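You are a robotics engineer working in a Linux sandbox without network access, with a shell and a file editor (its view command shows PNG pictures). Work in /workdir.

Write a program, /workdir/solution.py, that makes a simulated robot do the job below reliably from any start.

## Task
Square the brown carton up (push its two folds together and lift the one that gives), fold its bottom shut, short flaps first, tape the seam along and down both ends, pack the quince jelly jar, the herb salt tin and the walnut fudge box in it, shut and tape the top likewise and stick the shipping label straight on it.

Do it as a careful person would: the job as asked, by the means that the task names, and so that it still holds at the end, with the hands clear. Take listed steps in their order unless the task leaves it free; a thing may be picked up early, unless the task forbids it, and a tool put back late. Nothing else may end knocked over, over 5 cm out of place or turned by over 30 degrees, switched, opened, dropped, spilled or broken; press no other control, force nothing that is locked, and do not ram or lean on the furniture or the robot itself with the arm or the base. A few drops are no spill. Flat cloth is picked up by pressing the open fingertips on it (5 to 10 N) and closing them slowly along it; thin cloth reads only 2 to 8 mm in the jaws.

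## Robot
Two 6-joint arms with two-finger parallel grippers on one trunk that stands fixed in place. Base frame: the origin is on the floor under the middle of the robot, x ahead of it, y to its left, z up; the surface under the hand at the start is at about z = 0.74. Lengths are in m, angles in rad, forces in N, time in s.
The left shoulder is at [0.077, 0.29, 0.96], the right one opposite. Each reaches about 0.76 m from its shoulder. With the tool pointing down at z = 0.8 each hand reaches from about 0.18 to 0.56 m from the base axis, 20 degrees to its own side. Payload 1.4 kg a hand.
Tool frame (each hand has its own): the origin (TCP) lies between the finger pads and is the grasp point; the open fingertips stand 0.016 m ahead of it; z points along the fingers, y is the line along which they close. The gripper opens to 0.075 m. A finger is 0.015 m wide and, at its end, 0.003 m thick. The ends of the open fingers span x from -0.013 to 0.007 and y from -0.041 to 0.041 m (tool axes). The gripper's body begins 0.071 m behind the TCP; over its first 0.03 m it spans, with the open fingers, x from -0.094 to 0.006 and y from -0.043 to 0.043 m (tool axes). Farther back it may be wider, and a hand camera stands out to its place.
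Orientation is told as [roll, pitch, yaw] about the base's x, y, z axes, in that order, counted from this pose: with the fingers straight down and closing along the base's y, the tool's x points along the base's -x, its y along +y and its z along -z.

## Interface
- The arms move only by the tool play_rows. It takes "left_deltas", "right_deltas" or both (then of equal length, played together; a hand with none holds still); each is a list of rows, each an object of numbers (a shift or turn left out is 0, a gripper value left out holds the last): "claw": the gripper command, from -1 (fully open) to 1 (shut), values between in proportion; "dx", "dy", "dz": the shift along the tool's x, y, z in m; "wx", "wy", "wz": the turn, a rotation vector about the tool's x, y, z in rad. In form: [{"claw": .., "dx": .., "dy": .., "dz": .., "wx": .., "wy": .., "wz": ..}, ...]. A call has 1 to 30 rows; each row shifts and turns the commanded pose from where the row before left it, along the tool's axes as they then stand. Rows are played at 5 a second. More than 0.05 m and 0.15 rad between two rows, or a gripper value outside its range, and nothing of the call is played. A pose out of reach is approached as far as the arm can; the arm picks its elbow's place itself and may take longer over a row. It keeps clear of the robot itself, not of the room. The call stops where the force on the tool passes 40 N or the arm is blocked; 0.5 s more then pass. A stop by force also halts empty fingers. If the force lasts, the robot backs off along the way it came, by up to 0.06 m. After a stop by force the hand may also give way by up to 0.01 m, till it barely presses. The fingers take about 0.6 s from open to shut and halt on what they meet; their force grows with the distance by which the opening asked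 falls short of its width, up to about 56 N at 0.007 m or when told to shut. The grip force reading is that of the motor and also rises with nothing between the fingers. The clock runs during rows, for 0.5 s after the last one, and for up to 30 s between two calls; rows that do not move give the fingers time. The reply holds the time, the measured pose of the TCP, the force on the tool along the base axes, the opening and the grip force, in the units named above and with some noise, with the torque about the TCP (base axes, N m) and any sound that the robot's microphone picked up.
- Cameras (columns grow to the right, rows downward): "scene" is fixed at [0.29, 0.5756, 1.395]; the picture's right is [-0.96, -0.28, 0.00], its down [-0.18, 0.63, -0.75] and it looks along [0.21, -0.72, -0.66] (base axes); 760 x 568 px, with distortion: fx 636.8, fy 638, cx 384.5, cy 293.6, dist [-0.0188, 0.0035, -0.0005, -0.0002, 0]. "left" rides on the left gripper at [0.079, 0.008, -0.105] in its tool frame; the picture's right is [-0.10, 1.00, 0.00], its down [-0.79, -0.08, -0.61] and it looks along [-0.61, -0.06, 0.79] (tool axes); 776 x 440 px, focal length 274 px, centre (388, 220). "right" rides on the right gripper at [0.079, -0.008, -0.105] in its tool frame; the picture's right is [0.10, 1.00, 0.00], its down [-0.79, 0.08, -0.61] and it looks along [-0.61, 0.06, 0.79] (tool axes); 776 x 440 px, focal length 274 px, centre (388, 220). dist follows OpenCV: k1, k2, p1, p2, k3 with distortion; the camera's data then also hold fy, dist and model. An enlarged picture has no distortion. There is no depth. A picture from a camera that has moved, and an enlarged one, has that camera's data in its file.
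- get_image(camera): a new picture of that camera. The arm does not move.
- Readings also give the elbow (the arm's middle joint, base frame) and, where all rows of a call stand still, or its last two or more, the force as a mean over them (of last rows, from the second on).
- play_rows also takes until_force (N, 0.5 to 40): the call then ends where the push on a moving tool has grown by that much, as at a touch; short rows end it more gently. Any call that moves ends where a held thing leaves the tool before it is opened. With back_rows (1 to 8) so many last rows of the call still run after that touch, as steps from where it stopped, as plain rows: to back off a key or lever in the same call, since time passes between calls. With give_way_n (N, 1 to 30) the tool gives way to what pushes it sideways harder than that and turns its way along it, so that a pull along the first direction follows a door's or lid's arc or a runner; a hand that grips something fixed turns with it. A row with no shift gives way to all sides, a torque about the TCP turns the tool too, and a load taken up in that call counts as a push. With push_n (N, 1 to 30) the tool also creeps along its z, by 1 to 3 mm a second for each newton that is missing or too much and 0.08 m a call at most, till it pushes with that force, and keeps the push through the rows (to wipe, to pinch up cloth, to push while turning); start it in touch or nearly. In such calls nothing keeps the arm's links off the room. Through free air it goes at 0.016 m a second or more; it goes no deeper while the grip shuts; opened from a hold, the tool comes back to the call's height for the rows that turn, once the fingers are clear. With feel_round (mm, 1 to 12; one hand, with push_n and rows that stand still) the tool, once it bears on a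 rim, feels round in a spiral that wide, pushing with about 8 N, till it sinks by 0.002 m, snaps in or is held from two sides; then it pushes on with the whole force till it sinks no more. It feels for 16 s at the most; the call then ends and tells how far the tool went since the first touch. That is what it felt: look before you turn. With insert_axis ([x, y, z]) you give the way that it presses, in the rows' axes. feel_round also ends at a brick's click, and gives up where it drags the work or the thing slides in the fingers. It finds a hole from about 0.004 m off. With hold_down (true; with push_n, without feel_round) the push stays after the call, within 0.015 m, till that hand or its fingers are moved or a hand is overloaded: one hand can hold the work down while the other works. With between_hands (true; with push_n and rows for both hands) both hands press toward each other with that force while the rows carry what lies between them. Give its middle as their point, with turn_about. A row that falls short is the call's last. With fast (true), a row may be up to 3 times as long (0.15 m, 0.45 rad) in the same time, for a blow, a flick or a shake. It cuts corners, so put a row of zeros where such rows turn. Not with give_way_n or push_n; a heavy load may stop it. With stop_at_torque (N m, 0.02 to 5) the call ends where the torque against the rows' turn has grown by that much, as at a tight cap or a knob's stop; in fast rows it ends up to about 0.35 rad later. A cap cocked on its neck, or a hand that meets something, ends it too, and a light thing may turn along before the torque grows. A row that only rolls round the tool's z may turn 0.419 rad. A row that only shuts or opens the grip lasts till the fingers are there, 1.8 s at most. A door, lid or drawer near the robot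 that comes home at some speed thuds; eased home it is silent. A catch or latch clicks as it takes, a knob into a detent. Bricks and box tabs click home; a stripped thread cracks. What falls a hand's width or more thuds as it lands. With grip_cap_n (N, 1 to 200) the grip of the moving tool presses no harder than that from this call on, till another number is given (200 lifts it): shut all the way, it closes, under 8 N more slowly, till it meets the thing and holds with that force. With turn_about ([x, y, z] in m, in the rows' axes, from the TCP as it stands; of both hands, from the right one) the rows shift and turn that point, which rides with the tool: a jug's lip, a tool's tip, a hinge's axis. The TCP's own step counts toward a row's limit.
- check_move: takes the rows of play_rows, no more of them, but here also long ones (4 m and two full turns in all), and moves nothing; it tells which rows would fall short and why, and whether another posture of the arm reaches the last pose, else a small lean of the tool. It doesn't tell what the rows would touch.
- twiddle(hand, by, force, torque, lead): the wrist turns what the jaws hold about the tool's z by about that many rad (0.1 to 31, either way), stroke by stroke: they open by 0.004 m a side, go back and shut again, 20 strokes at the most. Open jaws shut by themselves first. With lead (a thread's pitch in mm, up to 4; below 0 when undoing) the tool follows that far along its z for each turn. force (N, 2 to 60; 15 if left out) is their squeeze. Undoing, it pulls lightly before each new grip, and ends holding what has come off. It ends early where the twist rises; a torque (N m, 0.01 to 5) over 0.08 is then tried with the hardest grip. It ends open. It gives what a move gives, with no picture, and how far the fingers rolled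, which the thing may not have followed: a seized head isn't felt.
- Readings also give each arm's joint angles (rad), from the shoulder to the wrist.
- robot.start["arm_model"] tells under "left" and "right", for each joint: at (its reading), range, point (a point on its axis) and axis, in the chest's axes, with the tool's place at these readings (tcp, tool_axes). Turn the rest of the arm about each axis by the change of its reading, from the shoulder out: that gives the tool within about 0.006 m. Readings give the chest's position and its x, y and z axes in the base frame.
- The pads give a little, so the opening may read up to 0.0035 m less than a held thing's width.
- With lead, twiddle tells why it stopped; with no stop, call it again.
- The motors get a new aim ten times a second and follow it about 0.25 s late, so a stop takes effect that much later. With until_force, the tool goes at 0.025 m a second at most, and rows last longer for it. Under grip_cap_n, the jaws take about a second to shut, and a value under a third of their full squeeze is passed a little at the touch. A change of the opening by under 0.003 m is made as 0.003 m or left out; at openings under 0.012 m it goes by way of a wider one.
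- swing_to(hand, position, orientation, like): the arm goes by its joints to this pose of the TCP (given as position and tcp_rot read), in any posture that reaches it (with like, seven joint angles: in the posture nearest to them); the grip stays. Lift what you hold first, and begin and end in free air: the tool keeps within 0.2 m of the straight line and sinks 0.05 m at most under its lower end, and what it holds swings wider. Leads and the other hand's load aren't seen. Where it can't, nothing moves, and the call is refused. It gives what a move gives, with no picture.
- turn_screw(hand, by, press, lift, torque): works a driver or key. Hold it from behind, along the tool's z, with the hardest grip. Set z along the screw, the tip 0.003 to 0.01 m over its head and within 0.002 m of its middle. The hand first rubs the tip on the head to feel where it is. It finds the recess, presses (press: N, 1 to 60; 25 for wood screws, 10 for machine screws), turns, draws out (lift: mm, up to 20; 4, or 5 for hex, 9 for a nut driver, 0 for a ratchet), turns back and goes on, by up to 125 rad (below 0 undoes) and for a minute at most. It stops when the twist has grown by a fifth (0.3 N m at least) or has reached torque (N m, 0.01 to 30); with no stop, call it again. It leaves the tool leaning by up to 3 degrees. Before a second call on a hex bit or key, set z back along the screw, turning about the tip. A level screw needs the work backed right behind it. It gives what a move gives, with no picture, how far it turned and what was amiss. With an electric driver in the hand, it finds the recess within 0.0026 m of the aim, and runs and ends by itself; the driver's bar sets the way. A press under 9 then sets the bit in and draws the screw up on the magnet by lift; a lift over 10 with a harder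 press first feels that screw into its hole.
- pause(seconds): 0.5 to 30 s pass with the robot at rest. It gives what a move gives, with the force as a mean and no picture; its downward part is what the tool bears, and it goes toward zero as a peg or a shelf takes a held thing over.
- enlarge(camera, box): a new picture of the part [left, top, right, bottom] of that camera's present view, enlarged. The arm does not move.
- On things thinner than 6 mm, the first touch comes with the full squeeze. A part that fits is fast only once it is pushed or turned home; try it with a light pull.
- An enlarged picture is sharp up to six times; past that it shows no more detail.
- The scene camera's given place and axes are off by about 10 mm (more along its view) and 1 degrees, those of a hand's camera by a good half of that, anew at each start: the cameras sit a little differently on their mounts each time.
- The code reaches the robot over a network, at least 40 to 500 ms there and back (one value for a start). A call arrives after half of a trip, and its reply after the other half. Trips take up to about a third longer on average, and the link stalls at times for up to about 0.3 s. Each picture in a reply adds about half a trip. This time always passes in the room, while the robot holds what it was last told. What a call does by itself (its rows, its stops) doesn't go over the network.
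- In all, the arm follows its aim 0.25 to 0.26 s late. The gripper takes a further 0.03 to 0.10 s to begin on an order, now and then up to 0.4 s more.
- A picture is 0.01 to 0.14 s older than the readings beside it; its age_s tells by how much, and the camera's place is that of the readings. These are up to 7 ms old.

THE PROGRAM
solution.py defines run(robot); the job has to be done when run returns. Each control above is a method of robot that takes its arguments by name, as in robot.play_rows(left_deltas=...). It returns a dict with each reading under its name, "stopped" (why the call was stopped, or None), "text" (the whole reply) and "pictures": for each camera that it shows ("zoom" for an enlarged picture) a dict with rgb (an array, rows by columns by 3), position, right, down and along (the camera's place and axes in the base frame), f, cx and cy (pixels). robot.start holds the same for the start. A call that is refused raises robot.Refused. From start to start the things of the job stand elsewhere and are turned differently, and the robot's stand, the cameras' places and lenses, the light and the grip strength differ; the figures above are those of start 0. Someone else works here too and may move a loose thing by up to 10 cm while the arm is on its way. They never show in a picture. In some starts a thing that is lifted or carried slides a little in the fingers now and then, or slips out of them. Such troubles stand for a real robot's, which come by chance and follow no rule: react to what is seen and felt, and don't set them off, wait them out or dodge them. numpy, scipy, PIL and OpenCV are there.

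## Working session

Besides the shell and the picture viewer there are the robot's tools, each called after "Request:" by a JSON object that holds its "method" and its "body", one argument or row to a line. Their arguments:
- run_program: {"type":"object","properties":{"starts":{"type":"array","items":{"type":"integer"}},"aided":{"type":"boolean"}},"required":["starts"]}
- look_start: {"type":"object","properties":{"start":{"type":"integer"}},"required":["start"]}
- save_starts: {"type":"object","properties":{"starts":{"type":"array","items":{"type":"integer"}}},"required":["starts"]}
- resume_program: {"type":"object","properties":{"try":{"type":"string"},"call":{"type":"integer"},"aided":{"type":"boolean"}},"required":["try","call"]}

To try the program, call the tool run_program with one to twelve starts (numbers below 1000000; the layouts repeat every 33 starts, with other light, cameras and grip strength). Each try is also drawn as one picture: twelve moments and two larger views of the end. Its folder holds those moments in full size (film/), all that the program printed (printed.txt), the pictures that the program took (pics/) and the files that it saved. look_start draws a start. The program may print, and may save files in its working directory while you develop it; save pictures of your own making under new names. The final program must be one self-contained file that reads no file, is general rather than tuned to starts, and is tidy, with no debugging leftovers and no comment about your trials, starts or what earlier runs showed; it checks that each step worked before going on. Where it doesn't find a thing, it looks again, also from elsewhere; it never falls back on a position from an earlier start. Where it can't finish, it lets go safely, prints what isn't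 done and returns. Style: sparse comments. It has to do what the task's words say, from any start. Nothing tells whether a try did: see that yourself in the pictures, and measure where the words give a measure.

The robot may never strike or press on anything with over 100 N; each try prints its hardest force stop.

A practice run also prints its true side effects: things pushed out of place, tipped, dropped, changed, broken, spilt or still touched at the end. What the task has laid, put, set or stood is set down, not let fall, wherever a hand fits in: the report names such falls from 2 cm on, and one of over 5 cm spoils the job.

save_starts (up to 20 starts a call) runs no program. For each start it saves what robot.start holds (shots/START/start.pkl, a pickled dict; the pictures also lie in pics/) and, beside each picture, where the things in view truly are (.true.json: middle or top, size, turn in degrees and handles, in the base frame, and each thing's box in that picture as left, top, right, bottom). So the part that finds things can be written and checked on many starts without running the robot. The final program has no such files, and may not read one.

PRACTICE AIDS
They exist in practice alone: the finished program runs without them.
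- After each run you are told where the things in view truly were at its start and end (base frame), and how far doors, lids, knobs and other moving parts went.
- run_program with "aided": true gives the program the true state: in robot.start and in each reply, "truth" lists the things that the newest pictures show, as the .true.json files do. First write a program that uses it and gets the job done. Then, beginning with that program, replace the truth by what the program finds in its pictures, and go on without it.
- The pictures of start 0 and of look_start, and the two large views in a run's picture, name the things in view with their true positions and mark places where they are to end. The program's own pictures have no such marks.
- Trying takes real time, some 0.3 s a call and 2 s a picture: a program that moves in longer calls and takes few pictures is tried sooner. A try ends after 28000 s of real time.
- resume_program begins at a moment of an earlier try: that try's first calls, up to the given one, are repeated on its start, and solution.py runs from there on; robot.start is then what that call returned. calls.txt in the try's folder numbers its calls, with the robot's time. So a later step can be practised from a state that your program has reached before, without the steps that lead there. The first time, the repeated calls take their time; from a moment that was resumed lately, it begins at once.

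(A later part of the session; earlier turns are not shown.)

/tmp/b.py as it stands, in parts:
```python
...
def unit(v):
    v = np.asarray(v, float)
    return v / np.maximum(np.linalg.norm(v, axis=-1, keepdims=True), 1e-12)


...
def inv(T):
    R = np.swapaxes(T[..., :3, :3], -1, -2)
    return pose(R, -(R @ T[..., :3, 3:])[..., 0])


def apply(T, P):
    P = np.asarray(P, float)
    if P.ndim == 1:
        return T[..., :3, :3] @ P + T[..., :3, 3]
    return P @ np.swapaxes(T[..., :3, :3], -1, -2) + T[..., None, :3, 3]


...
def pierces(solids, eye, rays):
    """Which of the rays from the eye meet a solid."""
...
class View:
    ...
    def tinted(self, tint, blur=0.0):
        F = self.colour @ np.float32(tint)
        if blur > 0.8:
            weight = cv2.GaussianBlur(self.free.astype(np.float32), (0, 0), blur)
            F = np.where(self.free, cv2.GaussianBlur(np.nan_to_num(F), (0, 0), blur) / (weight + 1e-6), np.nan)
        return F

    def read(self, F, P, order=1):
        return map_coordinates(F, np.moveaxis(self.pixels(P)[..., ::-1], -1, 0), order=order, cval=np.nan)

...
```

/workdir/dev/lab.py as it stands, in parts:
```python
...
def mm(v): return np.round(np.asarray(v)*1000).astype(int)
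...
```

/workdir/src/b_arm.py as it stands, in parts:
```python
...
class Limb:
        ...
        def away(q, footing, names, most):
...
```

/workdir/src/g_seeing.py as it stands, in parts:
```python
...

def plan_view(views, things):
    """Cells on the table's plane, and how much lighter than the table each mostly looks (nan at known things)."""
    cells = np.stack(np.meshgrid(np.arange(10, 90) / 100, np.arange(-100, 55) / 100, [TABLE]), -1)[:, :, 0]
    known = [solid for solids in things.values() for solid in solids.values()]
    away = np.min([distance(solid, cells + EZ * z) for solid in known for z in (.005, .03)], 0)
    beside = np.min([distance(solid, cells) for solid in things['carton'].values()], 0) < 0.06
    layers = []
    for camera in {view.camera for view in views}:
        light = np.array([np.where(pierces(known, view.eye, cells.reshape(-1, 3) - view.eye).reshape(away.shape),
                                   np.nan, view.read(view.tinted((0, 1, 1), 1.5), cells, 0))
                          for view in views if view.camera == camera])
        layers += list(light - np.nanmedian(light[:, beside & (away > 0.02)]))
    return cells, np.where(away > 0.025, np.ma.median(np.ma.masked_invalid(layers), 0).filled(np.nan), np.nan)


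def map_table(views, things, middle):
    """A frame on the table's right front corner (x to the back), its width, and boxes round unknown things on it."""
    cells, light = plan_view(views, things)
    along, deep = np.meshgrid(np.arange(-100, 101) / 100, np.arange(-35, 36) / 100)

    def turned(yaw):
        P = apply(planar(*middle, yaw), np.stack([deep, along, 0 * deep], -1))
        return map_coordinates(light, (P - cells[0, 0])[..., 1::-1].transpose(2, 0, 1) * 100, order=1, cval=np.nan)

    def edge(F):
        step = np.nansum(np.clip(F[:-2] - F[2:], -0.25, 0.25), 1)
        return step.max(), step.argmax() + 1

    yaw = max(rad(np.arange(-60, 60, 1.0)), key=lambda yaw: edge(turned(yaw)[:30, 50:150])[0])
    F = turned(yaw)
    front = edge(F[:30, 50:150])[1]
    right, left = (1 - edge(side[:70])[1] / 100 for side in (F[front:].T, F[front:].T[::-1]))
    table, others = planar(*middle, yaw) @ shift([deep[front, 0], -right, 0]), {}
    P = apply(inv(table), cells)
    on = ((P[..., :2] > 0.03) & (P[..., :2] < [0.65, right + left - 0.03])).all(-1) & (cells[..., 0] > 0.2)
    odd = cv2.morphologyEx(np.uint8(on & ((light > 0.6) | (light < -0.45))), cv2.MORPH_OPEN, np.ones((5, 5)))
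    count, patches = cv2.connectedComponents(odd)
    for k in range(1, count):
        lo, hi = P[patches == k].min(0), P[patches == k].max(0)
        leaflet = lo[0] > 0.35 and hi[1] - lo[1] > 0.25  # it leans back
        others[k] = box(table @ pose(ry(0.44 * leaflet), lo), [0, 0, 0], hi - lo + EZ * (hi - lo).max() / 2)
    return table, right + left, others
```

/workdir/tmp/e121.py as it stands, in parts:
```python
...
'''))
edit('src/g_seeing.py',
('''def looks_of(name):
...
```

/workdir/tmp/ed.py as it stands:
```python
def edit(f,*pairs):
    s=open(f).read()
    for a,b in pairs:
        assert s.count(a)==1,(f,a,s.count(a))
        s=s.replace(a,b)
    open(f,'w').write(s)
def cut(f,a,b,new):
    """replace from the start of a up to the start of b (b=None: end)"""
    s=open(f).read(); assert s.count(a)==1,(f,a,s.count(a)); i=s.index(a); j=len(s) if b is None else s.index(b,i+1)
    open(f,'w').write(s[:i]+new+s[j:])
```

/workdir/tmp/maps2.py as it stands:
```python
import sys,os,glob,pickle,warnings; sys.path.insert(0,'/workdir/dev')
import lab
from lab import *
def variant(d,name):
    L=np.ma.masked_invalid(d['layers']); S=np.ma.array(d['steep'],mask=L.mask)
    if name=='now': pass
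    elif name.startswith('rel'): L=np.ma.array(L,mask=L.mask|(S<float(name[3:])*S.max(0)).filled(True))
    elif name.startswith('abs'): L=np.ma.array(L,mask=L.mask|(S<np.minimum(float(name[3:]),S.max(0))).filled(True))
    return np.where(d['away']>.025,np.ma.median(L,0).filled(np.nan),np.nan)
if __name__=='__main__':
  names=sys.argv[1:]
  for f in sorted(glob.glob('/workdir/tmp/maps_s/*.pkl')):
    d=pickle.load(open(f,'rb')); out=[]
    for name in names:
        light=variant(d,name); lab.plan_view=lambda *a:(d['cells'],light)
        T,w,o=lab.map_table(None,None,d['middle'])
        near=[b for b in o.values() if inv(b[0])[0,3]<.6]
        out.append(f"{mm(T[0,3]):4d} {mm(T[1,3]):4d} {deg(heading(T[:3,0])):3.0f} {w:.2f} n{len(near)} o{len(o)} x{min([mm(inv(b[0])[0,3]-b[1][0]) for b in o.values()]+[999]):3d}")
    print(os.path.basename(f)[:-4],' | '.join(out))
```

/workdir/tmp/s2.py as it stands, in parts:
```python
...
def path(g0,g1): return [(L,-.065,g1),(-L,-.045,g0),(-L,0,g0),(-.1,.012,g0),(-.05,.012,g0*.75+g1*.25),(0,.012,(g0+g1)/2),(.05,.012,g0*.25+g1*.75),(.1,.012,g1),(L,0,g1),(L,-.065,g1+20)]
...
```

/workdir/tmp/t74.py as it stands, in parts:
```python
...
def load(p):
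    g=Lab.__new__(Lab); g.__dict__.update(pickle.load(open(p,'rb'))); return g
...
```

View /workdir/tmp/m.png

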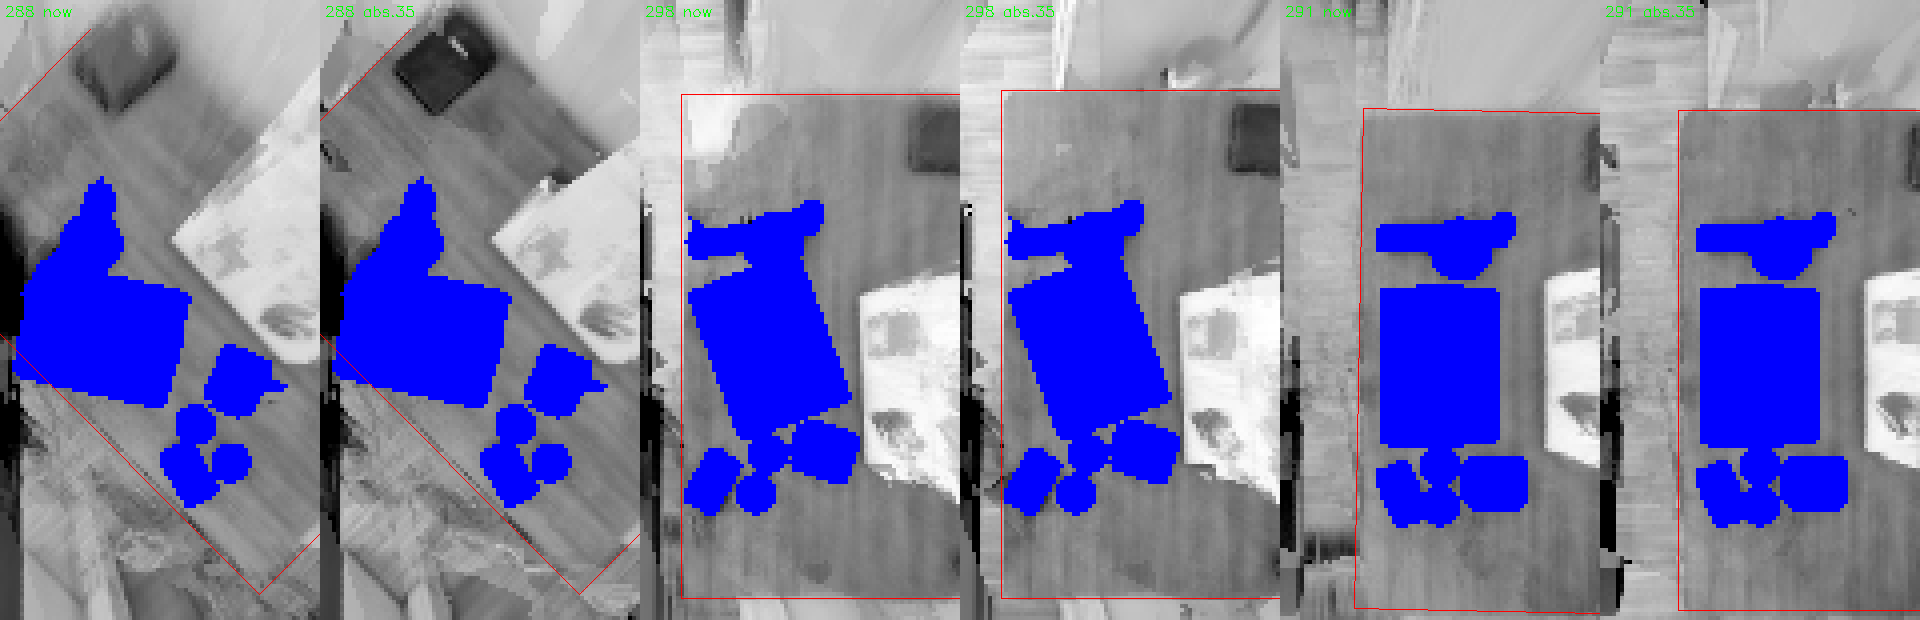

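```bash
cd /workdir && cat > tmp/maps4.py <<'EOF'
import sys; sys.path.insert(0,'/workdir/tmp')
from maps2 import *
rows=[]
for f in sorted(glob.glob('/workdir/tmp/maps_s/*.pkl')):
    d=pickle.load(open(f,'rb')); cells=d['cells']; out=[]
    for name in ('now','abs.35','abs.42','abs.5'):
        light=variant(d,name); lab.plan_view=lambda *a:(cells,light); T,w,o=lab.map_table(None,None,d['middle'])
        P=apply(inv(T),cells); on=((P[...,:2]>.03)&(P[...,:2]<[.38,w-.03])).all(-1)&(cells[...,0]>.2)
        k=np.ones((5,5),np.uint8); F=np.float32(np.where(on,np.nan_to_num(light),0))
        out+=[cv2.erode(F,k).max(),-cv2.erode(-F,k).max(),w]
    rows.append(out); print(os.path.basename(f)[:-4],np.round(out,2))
print(np.max(rows,0).round(2),np.min(rows,0).round(2))
EOF
python tmp/maps4.py
```

```text
220 [ 0.41 -0.04  1.26  0.22 -0.05  1.28  0.19 -0.06  1.28  0.19 -0.07  1.27]
230 [ 0.4  -0.1   1.26  0.23 -0.11  1.27  0.23 -0.06  1.27  0.23 -0.08  1.32]
233 [ 0.37 -0.06  1.27  0.25 -0.09  1.26  0.25 -0.1   1.26  0.25 -0.1   1.3 ]
234 [ 0.3  -0.1   1.26  0.24 -0.13  1.3   0.24 -0.13  1.3   0.24 -0.14  1.3 ]
235 [ 0.61 -0.12  1.25  0.42 -0.12  1.29  0.42 -0.12  1.29  0.42 -0.12  1.34]
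236 [ 0.38 -0.1   1.26  0.3  -0.1   1.27  0.3  -0.11  1.27  0.3  -0.2   1.31]
238 [ 0.23 -0.07  1.26  0.18 -0.07  1.27  0.18 -0.07  1.26  0.22 -0.16  1.26]
240 [ 0.23 -0.1   1.25  0.33 -0.1   1.25  0.17 -0.11  1.26  0.19 -0.28  1.26]
241 [ 0.37 -0.08  1.27  0.33 -0.08  1.28  0.33 -0.08  1.28  0.33 -0.07  1.27]
245 [ 0.25 -0.12  1.26  0.16 -0.18  1.27  0.17 -0.18  1.27  0.17 -0.29  1.26]
246 [ 0.29 -0.1   1.26  0.19 -0.1   1.27  0.19 -0.1   1.27  0.19 -0.11  1.27]
247 [ 0.27 -0.06  1.26  0.28 -0.06  1.3   0.28 -0.06  1.3   0.28 -0.07  1.3 ]
248 [ 0.53 -0.12  1.26  0.3  -0.12  1.27  0.22 -0.12  1.27  0.25 -0.18  1.27]
249 [ 0.62 -0.07  1.27  0.4  -0.09  1.26  0.41 -0.09  1.26  0.4  -0.09  1.26]
250 [ 0.47 -0.07  1.26  0.3  -0.12  1.27  0.27 -0.12  1.26  0.29 -0.23  1.26]
251 [ 0.3  -0.13  1.26  0.15 -0.13  1.27  0.16 -0.13  1.27  0.17 -0.28  1.27]
252 [ 0.19 -0.18  1.25  0.2  -0.2   1.25  0.2  -0.2   1.25  0.22 -0.19  1.17]
253 [ 0.3  -0.07  1.27  0.18 -0.11  1.29  0.2  -0.11  1.29  0.2  -0.19  1.28]
257 [ 0.33 -0.23  1.26  0.23 -0.25  1.27  0.2  -0.25  1.27  0.2  -0.28  1.27]
258 [ 0.34 -0.13  1.24  0.22 -0.17  1.26  0.17 -0.17  1.26  0.17 -0.23  1.18]
259 [ 0.51 -0.1   1.27  0.27 -0.12  1.27  0.17 -0.12  1.27  0.17 -0.13  1.27]
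260 [ 0.24 -0.07  1.26  0.21 -0.12  1.27  0.21 -0.12  1.27  0.21 -0.18  1.27]
261 [ 0.29 -0.17  1.26  0.26 -0.21  1.26  0.28 -0.21  1.26  0.28 -0.27  1.29]
262 [ 0.33 -0.08  1.27  0.31 -0.1   1.27  0.31 -0.1   1.28  0.31 -0.1   1.31]
263 [ 0.34 -0.04  1.26  0.21 -0.04  1.32  0.21 -0.04  1.32  0.21 -0.05  1.32]
264 [ 0.39 -0.07  1.26  0.39 -0.07  1.27  0.23 -0.07  1.27  0.23 -0.12  1.31]
265 [ 0.53 -0.07  1.26  0.21 -0.07  1.27  0.21 -0.07  1.27  0.21 -0.14  1.27]
266 [ 0.18 -0.03  1.27  0.15 -0.05  1.28  0.15 -0.05  1.28  0.15 -0.07  1.28]
267 [ 0.28 -0.06  1.26  0.19 -0.06  1.3   0.19 -0.06  1.3   0.19 -0.1   1.31]
268 [ 0.29 -0.12  1.25  0.2  -0.12  1.26  0.2  -0.12  1.3   0.2  -0.12  1.3 ]
288 [ 0.12 -0.03  1.3   0.1  -0.03  1.3   0.1  -0.03  1.3   0.1  -0.03  1.32]
289 [ 0.46 -0.07  1.26  0.2  -0.15  1.27  0.16 -0.15  1.27  0.2  -0.28  1.27]
290 [ 0.37 -0.14  1.26  0.22 -0.14  1.26  0.17 -0.14  1.26  0.17 -0.15  1.26]
291 [ 0.2  -0.08  1.25  0.09 -0.08  1.25  0.07 -0.03  1.03  0.09 -0.03  1.03]
292 [ 0.24 -0.13  1.27  0.22 -0.13  1.28  0.22 -0.13  1.28  0.22 -0.19  1.27]
293 [ 0.43 -0.06  1.27  0.23 -0.04  1.27  0.23 -0.04  1.27  0.23 -0.07  1.26]
294 [ 0.2  -0.12  1.27  0.27 -0.21  1.26  0.25 -0.21  1.26  0.25 -0.28  1.29]
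295 [ 0.26 -0.07  1.27  0.22 -0.1   1.27  0.22 -0.1   1.27  0.22 -0.1   1.31]
296 [ 0.29 -0.08  1.27  0.32 -0.08  1.3   0.32 -0.08  1.3   0.32 -0.08  1.34]
297 [ 0.37 -0.14  1.27  0.24 -0.14  1.28  0.19 -0.14  1.27  0.19 -0.16  1.29]
298 [ 0.9  -0.06  1.26  0.32 -0.06  1.27  0.32 -0.06  1.27  0.32 -0.2   1.27]
299 [ 0.71 -0.13  1.26  0.15 -0.13  1.28  0.15 -0.14  1.28  0.15 -0.15  1.28]
[ 0.9  -0.03  1.3   0.42 -0.03  1.32  0.42 -0.03  1.32  0.42 -0.03  1.34] [ 0.12 -0.23  1.24  0.09 -0.25  1.25  0.07 -0.25  1.03  0.09 -0.29  1.03]
```

```bash
cd /workdir && cat > tmp/e124.py <<'EOF'
import sys; sys.path.insert(0,'/workdir/tmp')
from ed import edit
edit('src/g_seeing.py',
('''def plan_view(views, things):
    """Cells on the table's plane, and how much lighter than the table each mostly looks (nan at known things)."""
''','''def plan_view(views, things, steepness=0.0):
    """Cells on the table's plane, and how much lighter than the table each mostly looks (nan at known things)."""
    def lightness(view):
        hidden = pierces(known, view.eye, cells.reshape(-1, 3) - view.eye).reshape(away.shape)
        hidden |= unit(view.eye - cells)[..., 2] < steepness
        return np.where(hidden, np.nan, view.read(view.tinted((0, 1, 1), 1.5), cells, 0))

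'''),
('''        light = np.array([np.where(pierces(known, view.eye, cells.reshape(-1, 3) - view.eye).reshape(away.shape),
                                   np.nan, view.read(view.tinted((0, 1, 1), 1.5), cells, 0))
                          for view in views if view.camera == camera])
''','''        light = np.array([lightness(view) for view in views if view.camera == camera])
'''),
('''    odd = cv2.morphologyEx(''','''    light = plan_view(views, things, 0.35)[1]  # at a grazing angle the bare table shines
    odd = cv2.morphologyEx('''))
EOF
python tmp/e124.py && cat > tmp/maps5.py <<'EOF'
import sys,os,glob,pickle; sys.path.insert(0,'/workdir/dev')
import lab
from lab import *
def show(o): return ' '.join(f"[{mm(inv(b[0])[0,3])},{mm(inv(b[0])[1,3])} {mm(b[1][0])}x{mm(b[1][1])}{'L' if abs(b[0][2,2])<.99 else ''}]" for b in o.values())
pv=lab.plan_view
for f in sorted(glob.glob('/workdir/tmp/maps/*.pkl'))[int(sys.argv[1])::2]:
    d=pickle.load(open(f,'rb')); A=pv(d['views'],d['things']); B=pv(d['views'],d['things'],.35)
    lab.plan_view=lambda v,t,s=0:A; o=lab.map_table(d['views'],d['things'],d['middle'])[2]
    lab.plan_view=lambda v,t,s=0:B if s else A; T,w,n=lab.map_table(d['views'],d['things'],d['middle'])
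    print(os.path.basename(f)[:-4],'old',show(o),'\n    new',show(n),flush=True)
EOF
export OMP_NUM_THREADS=1 OPENBLAS_NUM_THREADS=1; (python tmp/maps5.py 0 > tmp/r1.txt & python tmp/maps5.py 1 > tmp/r2.txt; wait); cat tmp/r1.txt tmp/r2.txt | cut -c1-170
```

```text
220 old [855,-400 35x30] [850,-200 40x60] [850,-15 40x35] 
    new [870,-405 20x25] [850,-200 40x60] [850,-10 40x40]
233 old [785,-400 55x30] [836,-205 95x235L] 
    new [860,-755 30x75] [765,-400 35x30] [837,-200 95x240L]
235 old [345,-870 26x21] [330,-795 21x26] [875,-550 16x21] [790,-520 41x31] [825,-335 67x77] [830,-149 61x41] 
    new [870,-840 21x31] [875,-750 16x21] [820,-530 70x42] [825,-340 66x72] [830,-144 61x36]
238 old [796,-275 101x246L] 
    new [820,-745 20x25] [797,-270 101x251L]
241 old [765,-265 75x65] [765,-70 75x40] 
    new [820,-705 20x75] [820,-465 20x25] [760,-270 80x70] [725,-75 35x25] [810,-55 30x25]
246 old [820,-460 20x20] [825,-265 66x66] [820,-75 71x45] 
    new [825,-265 66x66] [820,-70 71x40]
248 old [851,-235 85x255L] 
    new [865,-705 25x75] [765,-425 45x35] [848,-220 85x240L]
250 old [810,-245 80x26] [821,-40 70x61] [830,145 60x36] 
    new [850,-655 31x75] [810,-249 80x31] [820,-40 70x61] [835,150 55x31]
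252 old [875,-320 15x40] [780,-295 60x35] [765,-210 25x20] [820,-90 70x80] [830,90 60x40] 
    new [870,-625 20x55] [875,-330 15x50] [780,-310 60x40] [820,-95 70x65] [805,80 35x30]
257 old [840,-630 20x20] [820,-265 70x35] [790,-170 30x20] [825,-60 65x60] [830,125 60x35] 
    new [855,-655 35x75] [820,-265 70x35] [825,-60 65x60] [790,120 20x20] [865,140 25x20]
259 old [810,-420 81x49] [821,-210 71x70] [835,-15 55x36] 
    new [865,-755 26x35] [870,-680 20x20] [785,-410 56x40] [875,-420 15x20] [820,-210 71x69] [835,-15 55x36]
261 old [820,-245 70x37] [825,-27 67x65] [790,140 21x21] [865,165 26x26] 
    new [820,-245 70x37] [825,-27 67x65] [790,140 21x21] [865,165 26x26]
263 old [880,-745 10x25] [840,-395 51x35] [845,-194 46x65] [850,-10 40x41] 
    new [880,-760 11x50] [845,-399 46x30] [845,-190 46x60] [850,-10 40x41]
265 old [780,-95 95x205L] [680,-160 30x20] [755,140 85x50] 
    new [794,-55 90x245L] [690,-240 40x30] [675,-160 25x20] [690,125 20x25]
267 old [880,-430 11x60] [775,-450 35x21] [837,-166 88x185L] 
    new [870,-765 21x65] [850,-250 87x240L] [760,-450 20x20]
288 old [610,-435 60x39] [752,-303 88x106] [835,-130 32x32] 
    new [345,-790 32x81] [640,-455 60x39] [735,-320 88x81]
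290 old [865,-635 25x55] [830,-270 60x30] [830,-60 60x60] [830,125 60x35] 
    new [855,-660 35x80] [830,-270 60x30] [830,-55 60x55] [790,120 20x20]
292 old [810,-420 81x49] [820,-215 71x74] [810,-25 40x36] [880,0 10x20] 
    new [866,-710 26x80] [815,-420 76x40] [820,-215 71x64] [830,-20 60x41]
294 old [825,-240 65x31] [830,-31 61x60] [865,175 25x25] 
    new [820,-235 70x36] [830,-30 61x60] [865,175 25x25]
296 old [825,-380 25x20] [850,-185 41x55] [830,-20 20x20] [880,10 10x20] 
    new [835,-385 45x26] [845,-190 46x61] [850,-5 41x35]
298 old [275,-675 45x55] [777,-105 95x195L] [690,125 20x25] [815,150 25x30] 
    new [820,-695 20x35] [793,-60 90x240L] [710,-250 60x30] [690,125 20x25]
230 old [840,-395 50x36] [845,-185 46x66] [850,-5 41x35] 
    new [840,-395 50x36] [845,-190 46x61] [850,-5 41x35]
234 old [880,-465 10x25] [770,-445 30x26] [831,-161 88x160L] 
    new [870,-755 21x75] [850,-250 87x240L] [765,-445 25x25]
236 old [840,-395 40x26] [840,-200 51x61] [840,-10 41x30] 
    new [845,-395 45x26] [840,-195 51x66] [825,-15 36x35]
240 old [760,-300 20x20] [880,-295 10x25] [840,-51 88x200L] 
    new [860,-630 31x50] [785,-310 45x31] [848,-85 88x235L] [750,85 30x25]
245 old [875,-700 15x20] [820,-315 70x36] [815,-66 77x95] [810,90 81x49] 
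    new [870,-650 21x80] [805,-310 55x31] [815,-66 77x95] [765,75 36x35] [855,115 36x35]
247 old [755,-420 35x30] [831,-225 100x235L] 
    new [870,-775 20x55] [755,-420 35x30] [831,-225 100x235L]
249 old [265,-820 35x20] [780,-505 30x25] [765,-345 75x95] [725,-135 55x45] 
    new [775,-505 35x25] [765,-345 75x95] [755,-140 85x60]
251 old [870,-690 21x30] [820,-165 71x56] [795,30 25x20] [865,50 25x20] 
    new [870,-655 21x75] [820,-160 71x61] [825,40 66x40]
253 old [850,-395 40x36] [850,-195 41x66] [850,-15 41x35] 
    new [855,-400 35x31] [850,-200 41x61] [850,-15 41x35]
258 old [820,-290 50x30] [830,-85 60x65] [830,95 60x45] 
    new [830,-295 60x35] [830,-85 60x55] [830,105 60x45]
260 old [840,-211 81x170L] [745,-310 45x31] [830,85 61x35] 
    new [865,-705 26x75] [840,-201 81x170L] [760,-315 60x36] [805,75 35x25]
262 old [810,-470 20x20] [880,-480 10x20] [815,-249 76x81] [810,-65 80x36] 
    new [845,-785 36x55] [780,-455 30x25] [815,-224 76x106] [810,-65 80x36]
264 old [811,-375 80x48] [825,-165 67x67] [840,25 51x34] 
    new [880,-390 11x40] [785,-370 65x42] [820,-165 72x67] [840,25 51x35]
266 old [785,-410 45x30] [875,-395 15x45] [805,-160 85x110] [735,-25 35x35] [840,0 40x30] 
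    new [865,-800 25x40] [875,-385 15x55] [760,-400 20x20] [822,-140 95x170L]
268 old [825,-340 66x71] [835,-144 56x35] 
    new [865,-855 25x25] [785,-510 25x20] [825,-340 66x61] [835,-140 56x30]
289 old [835,-400 55x40] [820,-180 70x70] [810,0 80x50] 
    new [870,-670 20x70] [825,-385 45x25] [820,-155 70x105] [810,5 80x55]
291 old [830,-290 60x31] [830,-85 61x66] [830,90 61x60] 
    new [830,-290 60x31] [830,-85 61x66] [830,105 61x45]
293 old [795,-305 95x75] [810,-110 80x60] [805,70 45x30] [880,100 10x20] 
    new [865,-705 25x75] [821,-215 95x165L] [800,70 40x30] [880,100 10x20]
295 old [835,-480 55x30] [810,-264 81x95] [810,-75 80x46] 
    new [855,-805 26x35] [790,-460 41x30] [832,-244 82x135L] [810,-75 80x46]
297 old [810,-380 80x50] [825,-170 65x70] [840,25 50x35] 
    new [810,-370 80x40] [825,-165 65x65] [835,25 45x35]
299 old [300,-800 20x30] [834,-250 90x200L] [785,-410 45x30] [785,-25 85x55] 
    new [865,-800 25x30] [775,-400 45x30] [835,-200 95x230L]
```

```bash
cd /workdir && sed -e 's/^        print(n,.table.*$/        lab.pick_up=lambda rig,*a,**k:None; lab.put_down=lambda rig,h,T:print(n,"gun to",mm(T[:2,3]),deg(heading(T[:3,0])).round(),"merit",round(backhand_merit(rig,T),2),"inside",mm(rig.on_table(apply(T,[.03,0,0]))),flush=True); lab.reach_gun=lambda rig:rig.places["gun"]; lab.stage_gun(g)/' -e 's/; pickle.dump(out,open(f.*$//' tmp/replay.py > tmp/replay2.py && export OMP_NUM_THREADS=1 OPENBLAS_NUM_THREADS=1; (python tmp/replay2.py runs/122_start{288,298,299} > tmp/r1.txt 2>&1 & python tmp/replay2.py runs/108_start249 runs/104_start235 runs/122_start296 > tmp/r2.txt 2>&1; wait); cat tmp/r1.txt tmp/r2.txt; python tmp/build.py; cat tmp/build.py | head -40; diff solution.py tmp/built_122.py
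```

```text
288 gun to [ 240 -580] 50.0 merit 0.31 inside 222
298 gun to [ 360 -660] 20.0 merit 0.31 inside 119
299 gun to [ 360 -660] 40.0 merit 0.31 inside 134
249 gun to [ 380 -680] 10.0 merit 0.31 inside 200
235 gun to [ 380 -700] 10.0 merit 0.31 inside 135
296 gun to [ 380 -660] 10.0 merit 0.31 inside 108
2879 lines
"""builds the self-contained solution: python tmp/build.py [out]"""
import glob,re,sys,ast
src=[open(f).read().strip('\n') for f in sorted(glob.glob('/workdir/src/[a-z]_*.py'))]
text='\n\n\n'.join(src)+'\n'
lines=[l for l in text.split('\n') if not re.match(r'\s*(rig|self)\.(debug\w*|mark)\(',l)]
text='\n'.join(lines)
ast.parse(text)
for k,l in enumerate(lines):
    if len(l)>120: print('long',k+1,len(l),l.strip()[:70])
    if re.search(r'debug|mark\(',l): print('left',k+1,l)
open(sys.argv[1] if len(sys.argv)>1 else '/workdir/solution.py','w').write(text)
print(len(lines),'lines')
1351c1351
< def plan_view(views, things, steepness=0.0):
---
> def plan_view(views, things):
1353,1357d1352
<     def lightness(view):
<         hidden = pierces(known, view.eye, cells.reshape(-1, 3) - view.eye).reshape(away.shape)
<         hidden |= unit(view.eye - cells)[..., 2] < steepness
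<         return np.where(hidden, np.nan, view.read(view.tinted((0, 1, 1), 1.5), cells, 0))
< 
1364c1359,1361
<         light = np.array([lightness(view) for view in views if view.camera == camera])
---
>         light = np.array([np.where(pierces(known, view.eye, cells.reshape(-1, 3) - view.eye).reshape(away.shape),
>                                    np.nan, view.read(view.tinted((0, 1, 1), 1.5), cells, 0))
>                           for view in views if view.camera == camera])
1389d1385
<     light = plan_view(views, things, 0.35)[1]  # at a grazing angle the bare table shines
```

```bash
cd /workdir && cp solution.py tmp/built_124.py && rm -rf tmp/src_bak23 && cp -r src tmp/src_bak23 && grep -n "def best_of" -A32 src/b_arm.py && git status 2>/dev/null | head -1; cp src/g_seeing.py tmp/g_new.py; cp tmp/src_bak22/g_seeing.py src/g_seeing.py; python tmp/replay2.py runs/122_start288; cp tmp/g_new.py src/g_seeing.py; diff -r src tmp/src_bak23 && echo restored
```

```text
196:    def best_of(self, options, stages, points, cost=0.0, room=0.012, grace=0.0):
197-        """The best way to hold the tool, and its merit (1 at best).
198-
199-        stages: (frame, solids[, push]); the tool stands at frame @ option in each.
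200-        """
201-        q, margin = self.solve(np.array([stage[0] for stage in stages])[:, None] @ options)
202-        lean = np.zeros(q.shape)
203-        for k, stage in enumerate(stages):
204-            if len(stage) > 2:
205-                lean[k] = leaning(self.hand, q[k], stage[2]) - q[k]
206-                margin[k] = np.minimum(margin[k], self.solve(self.tool(q[k] + lean[k]))[1] + 0.15)
207-        reach = np.minimum(margin.min(0) / 0.3, 1)
208-        reach[np.abs(np.diff(q, axis=0)).max((0, 2), initial=0) > 2.5] = -1
209-        cost = np.broadcast_to(cost, reach.shape)
210-        order = np.argsort(cost - reach)
211-        best = (-np.inf, 0, -9.0)
212-        for part in np.array_split(order, 1 + len(order) // 24):
213-            merit = reach[part].copy()
214-            for k, (_, solids, *_) in enumerate(stages):
215-                alive = np.flatnonzero((merit - cost[part] > best[0]) & (merit > 0))
216-                if len(alive):
217-                    free = self.clearance(q[k, part[alive]], points, solids, grace, room, lean[k, part[alive]])
218-                    merit[alive] = np.minimum(merit[alive], free / room)
219-            k = np.argmax(merit - cost[part])
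220-            if merit[k] - cost[part[k]] > best[0]:
221-                best = (merit[k] - cost[part[k]], part[k], merit[k])
222-        return best[1], best[2]
223-
224-    def select(self, what, options, stages, points, cost=0.0, room=0.012):
225-        k, merit = self.best_of(options, stages, points, cost, room)
226-        need(merit > 0.1, f'the {self.hand} hand finds no way to {what}')
227-        return k
228-
288 gun to [ 240 -580] 50.0 merit 0.31 inside 222
restored
```

Request:
{"method": "run_program", "body": {
  "starts": [298,321,302,304,306,308,310,312,314,316,318,320]
}}

```text
start 298: the program ran to its end; ended at 1197 s after 645 calls; force stops 0; side effects: none; picture: runs/124_start298/film.png
truly, at the start (base frame, m): quince jelly jar middle [0.416, 0.13, 0.777], turned -100.0 degrees; brown carton inside top [0.401, -0.055, 0.816], turned -110.0 degrees; herb salt tin middle [0.387, 0.23, 0.77], turned -81.0 degrees; walnut fudge box middle [0.278, 0.198, 0.758], turned 121.0 degrees; shipping label middle [0.533, 0.115, 0.815], turned -71.0 degrees; brown carton front bottom flap middle [0.361, -0.04, 0.742], turned to 0.0 degrees (shut 90.0, open 0.0); brown carton left bottom flap middle [0.376, -0.011, 0.748], turned to 0.0 degrees (shut 90.0, open 0.0); brown carton back bottom flap middle [0.311, -0.176, 0.751], turned to 0.0 degrees (shut 90.0, open 0.0); brown carton right bottom flap middle [0.304, -0.208, 0.744], turned to -0.0 degrees (shut 90.0, open 0.0); brown carton left wall middle [0.457, -0.04, 0.748], turned to 2.0 degrees (shut 90.0, open 0.0); brown carton back wall middle [0.396, -0.207, 0.751], turned to 178.0 degrees (shut 90.0, open 0.0); brown carton right wall middle [0.384, -0.238, 0.744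], turned to 2.0 degrees (shut 90.0, open 0.0); label stand middle [0.561, 0.125, 0.777], turned -71.0 degrees; brown carton left top flap middle [0.538, -0.07, 0.748], turned to 0.0 degrees (shut 90.0, open 0.0); brown carton front top flap middle [0.53, -0.102, 0.742], turned to 0.0 degrees (shut 90.0, open 0.0); brown carton back top flap middle [0.48, -0.238, 0.751], turned to 0.0 degrees (shut 90.0, open 0.0)
truly, at the end (base frame, m): brown carton middle [0.429, -0.248, 0.795], turned 132.0 degrees; shipping label middle [0.514, -0.171, 0.85], turned -137.0 degrees; brown carton front top flap middle [0.457, -0.223, 0.848], turned to 90.2 degrees (shut 90.0, open 0.0); brown carton right top flap middle [0.437, -0.144, 0.844], turned to 90.0 degrees (shut 90.0, open 0.0); brown carton right wall middle [0.412, -0.117, 0.795], turned to 88.8 degrees (shut 90.0, open 0.0); brown carton back top flap middle [0.51, -0.171, 0.848], turned to 90.3 degrees (shut 90.0, open 0.0); brown carton left top flap middle [0.53, -0.249, 0.844], turned to 90.0 degrees (shut 90.0, open 0.0); red tape gun middle [0.394, -0.399, 0.769], turned -10.0 degrees; brown carton left wall middle [0.555, -0.276, 0.795], turned to 88.8 degrees (shut 90.0, open 0.0); brown carton back wall middle [0.538, -0.146, 0.795], turned to 91.2 degrees (shut 90.0, open 0.0)
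truly, parts that move: brown carton front bottom flap turns from 90 (shut) to 0 (open) degrees: 0 at the start, -20.6 to 90.3 on the way, 90 at the end; brown carton left bottom flap turns from 90 (shut) to 0 (open) degrees: 0 at the start, -0.5 to 142.6 on the way, 89.7 at the end; brown carton back bottom flap turns from 90 (shut) to 0 (open) degrees: 0 at the start, -16.2 to 90.3 on the way, 90 at the end; brown carton right bottom flap turns from 90 (shut) to 0 (open) degrees: -0 at the start, -0 to 146.7 on the way, 89.7 at the end; brown carton left wall turns from 90 (shut) to 0 (open) degrees: 2 at the start, 2 to 135 on the way, 88.8 at the end; brown carton back wall turns from 90 (shut) to 0 (open) degrees: 178 at the start, 45 to 178 on the way, 91.2 at the end; brown carton right wall turns from 90 (shut) to 0 (open) degrees: 2 at the start, 2 to 135 on the way, 88.8 at the end; brown carton left top flap turns from 90 (shut) to 0 (open) degrees: 0 at the start, -1.4 to 143.3 on the way, 90 at the end
Starting afresh, since the arm was stopped (stopped in row 5 (right hand): the held thing left the tool; the commanded pose is now the measured one).
The carton is packed, taped and labelled.

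start 321: the program ran to its end; ended at 1171 s after 610 calls; force stops 0; side effects: none; picture: runs/124_start321/film.png
truly, at the start (base frame, m): brown carton middle [0.422, -0.152, 0.742], turned -168.0 degrees; quince jelly jar middle [0.589, 0.059, 0.777], turned -100.0 degrees; brown carton inside top [0.412, -0.106, 0.816], turned -168.0 degrees; herb salt tin middle [0.676, 0.151, 0.77], turned -144.0 degrees; walnut fudge box middle [0.57, 0.179, 0.758], turned -122.0 degrees; shipping label middle [0.685, -0.024, 0.815], turned -156.0 degrees; brown carton back wall middle [0.281, -0.183, 0.751], turned to 178.0 degrees (shut 90.0, open 0.0); brown carton back bottom flap middle [0.261, -0.094, 0.751], turned to 0.0 degrees (shut 90.0, open 0.0); brown carton right bottom flap middle [0.23, -0.105, 0.744], turned to 0.0 degrees (shut 90.0, open 0.0); brown carton back top flap middle [0.3, -0.271, 0.751], turned to 0.1 degrees (shut 90.0, open 0.0); brown carton front bottom flap middle [0.403, -0.064, 0.742], turned to 0.0 degrees (shut 90.0, open 0.0); brown carton left wall middle [0.454, -0.145, 0.749], turned to 2.0 degrees (shut 90.0, open 0.0); brown carton left bottom flap middle [0.436, -0.061, 0.749], turned to 0.0 degrees (shut 90.0, open 0.0); brown carton front top flap middle [0.441, -0.24, 0.742], turned to 0.1 degrees (shut 90.0, open 0.0); brown carton left top flap middle [0.472, -0.229, 0.749], turned to 0.0 degrees (shut 90.0, open 0.0); red tape gun middle [0.295, -0.372, 0.769], turned -51.0 degrees
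truly, at the end (base frame, m): brown carton middle [0.429, -0.254, 0.795], turned 131.0 degrees; shipping label middle [0.459, -0.23, 0.85], turned -140.0 degrees; brown carton front top flap middle [0.457, -0.23, 0.848], turned to 90.3 degrees (shut 90.0, open 0.0); brown carton right top flap middle [0.439, -0.151, 0.844], turned to 89.9 degrees (shut 90.0, open 0.0); red tape gun middle [0.292, -0.373, 0.769], turned -51.0 degrees; brown carton right wall middle [0.414, -0.124, 0.795], turned to 88.9 degrees (shut 90.0, open 0.0); brown carton back top flap middle [0.511, -0.179, 0.848], turned to 90.2 degrees (shut 90.0, open 0.0); brown carton left top flap middle [0.53, -0.258, 0.844], turned to 89.9 degrees (shut 90.0, open 0.0); brown carton left wall middle [0.554, -0.285, 0.795], turned to 88.9 degrees (shut 90.0, open 0.0); brown carton back wall middle [0.539, -0.155, 0.795], turned to 91.1 degrees (shut 90.0, open 0.0); brown carton back bottom flap middle [0.511, -0.179, 0.742], turned to 90.0 degrees (shut 90.0, open 0.0)
truly, parts that move: brown carton back wall turns from 90 (shut) to 0 (open) degrees: 178 at the start, 45 to 178 on the way, 91.1 at the end; brown carton back bottom flap turns from 90 (shut) to 0 (open) degrees: 0 at the start, -20.3 to 90.3 on the way, 90 at the end; brown carton right bottom flap turns from 90 (shut) to 0 (open) degrees: 0 at the start, 0 to 138.9 on the way, 89.7 at the end; brown carton back top flap turns from 90 (shut) to 0 (open) degrees: 0.1 at the start, -0.1 to 90.3 on the way, 90.2 at the end; brown carton front bottom flap turns from 90 (shut) to 0 (open) degrees: 0 at the start, -13.8 to 90.3 on the way, 90 at the end; brown carton left wall turns from 90 (shut) to 0 (open) degrees: 2 at the start,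 2 to 135 on the way, 88.9 at the end; brown carton left bottom flap turns from 90 (shut) to 0 (open) degrees: 0 at the start, -1.2 to 145.9 on the way, 89.7 at the end; brown carton front top flap turns from 90 (shut) to 0 (open) degrees: 0.1 at the start, -1.8 to 90.3 on the way, 90.3 at the end
The carton is packed, taped and labelled.

start 302: the program ran to its end; ended at 1086 s after 645 calls; force stops 0; side effects: none; picture: runs/124_start302/film.png
truly, at the start (base frame, m): brown carton middle [0.521, -0.193, 0.742], turned -63.0 degrees; quince jelly jar middle [0.48, 0.084, 0.777], turned -100.0 degrees; brown carton inside top [0.479, -0.214, 0.816], turned -63.0 degrees; herb salt tin middle [0.509, 0.181, 0.77], turned -92.0 degrees; walnut fudge box middle [0.391, 0.123, 0.758], turned -75.0 degrees; shipping label middle [0.624, 0.106, 0.815], turned -102.0 degrees; brown carton left bottom flap middle [0.429, -0.202, 0.748], turned to 0.0 degrees (shut 90.0, open 0.0); brown carton front bottom flap middle [0.441, -0.233, 0.742], turned to 0.0 degrees (shut 90.0, open 0.0); brown carton left wall middle [0.506, -0.164, 0.748], turned to 2.0 degrees (shut 90.0, open 0.0); brown carton back bottom flap middle [0.506, -0.363, 0.751], turned to 0.0 degrees (shut 90.0, open 0.0); brown carton left top flap middle [0.583, -0.125, 0.748], turned to 0.0 degrees (shut 90.0, open 0.0); brown carton right bottom flap middle [0.524, -0.39, 0.744], turned to -0.0 degrees (shut 90.0, open 0.0); brown carton front top flap middle [0.601, -0.152, 0.742], turned to 0.0 degrees (shut 90.0, open 0.0); brown carton back wall middle [0.586, -0.322, 0.751], turned to 178.0 degrees (shut 90.0, open 0.0)
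truly, at the end (base frame, m): brown carton middle [0.43, -0.251, 0.795], turned 132.0 degrees; shipping label middle [0.515, -0.178, 0.85], turned -139.0 degrees; brown carton front top flap middle [0.458, -0.227, 0.848], turned to 90.2 degrees (shut 90.0, open 0.0); brown carton right top flap middle [0.439, -0.147, 0.844], turned to 89.9 degrees (shut 90.0, open 0.0); brown carton right wall middle [0.414, -0.12, 0.795], turned to 88.2 degrees (shut 90.0, open 0.0); brown carton back top flap middle [0.511, -0.174, 0.848], turned to 90.3 degrees (shut 90.0, open 0.0); brown carton left top flap middle [0.53, -0.253, 0.844], turned to 89.9 degrees (shut 90.0, open 0.0); brown carton front bottom flap middle [0.458, -0.227, 0.742], turned to 90.0 degrees (shut 90.0, open 0.0); brown carton left wall middle [0.555, -0.28, 0.795], turned to 88.2 degrees (shut 90.0, open 0.0); brown carton back wall middle [0.539, -0.149, 0.795], turned to 91.8 degrees (shut 90.0, open 0.0)
truly, parts that move: brown carton left bottom flap turns from 90 (shut) to 0 (open) degrees: 0 at the start, -1.4 to 143.2 on the way, 89.7 at the end; brown carton front bottom flap turns from 90 (shut) to 0 (open) degrees: 0 at the start, -20 to 90.3 on the way, 90 at the end; brown carton left wall turns from 90 (shut) to 0 (open) degrees: 2 at the start, 2 to 135 on the way, 88.2 at the end; brown carton back bottom flap turns from 90 (shut) to 0 (open) degrees: 0 at the start, -14.5 to 90.4 on the way, 90 at the end; brown carton left top flap turns from 90 (shut) to 0 (open) degrees: 0 at the start, -1.2 to 145.5 on the way, 89.9 at the end; brown carton right bottom flap turns from 90 (shut) to 0 (open) degrees: -0 at the start, -0.4 to 139.7 on the way, 89.7 at the end; brown carton front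 top flap turns from 90 (shut) to 0 (open) degrees: 0 at the start, -2.8 to 90.3 on the way, 90.2 at the end; brown carton back wall turns from 90 (shut) to 0 (open) degrees: 178 at the start, 45 to 178 on the way, 91.8 at the end
The carton is packed, taped and labelled.

start 304: the program ran to its end; ended at 954 s after 578 calls; force stops 0; side effects: none; picture: runs/124_start304/film.png
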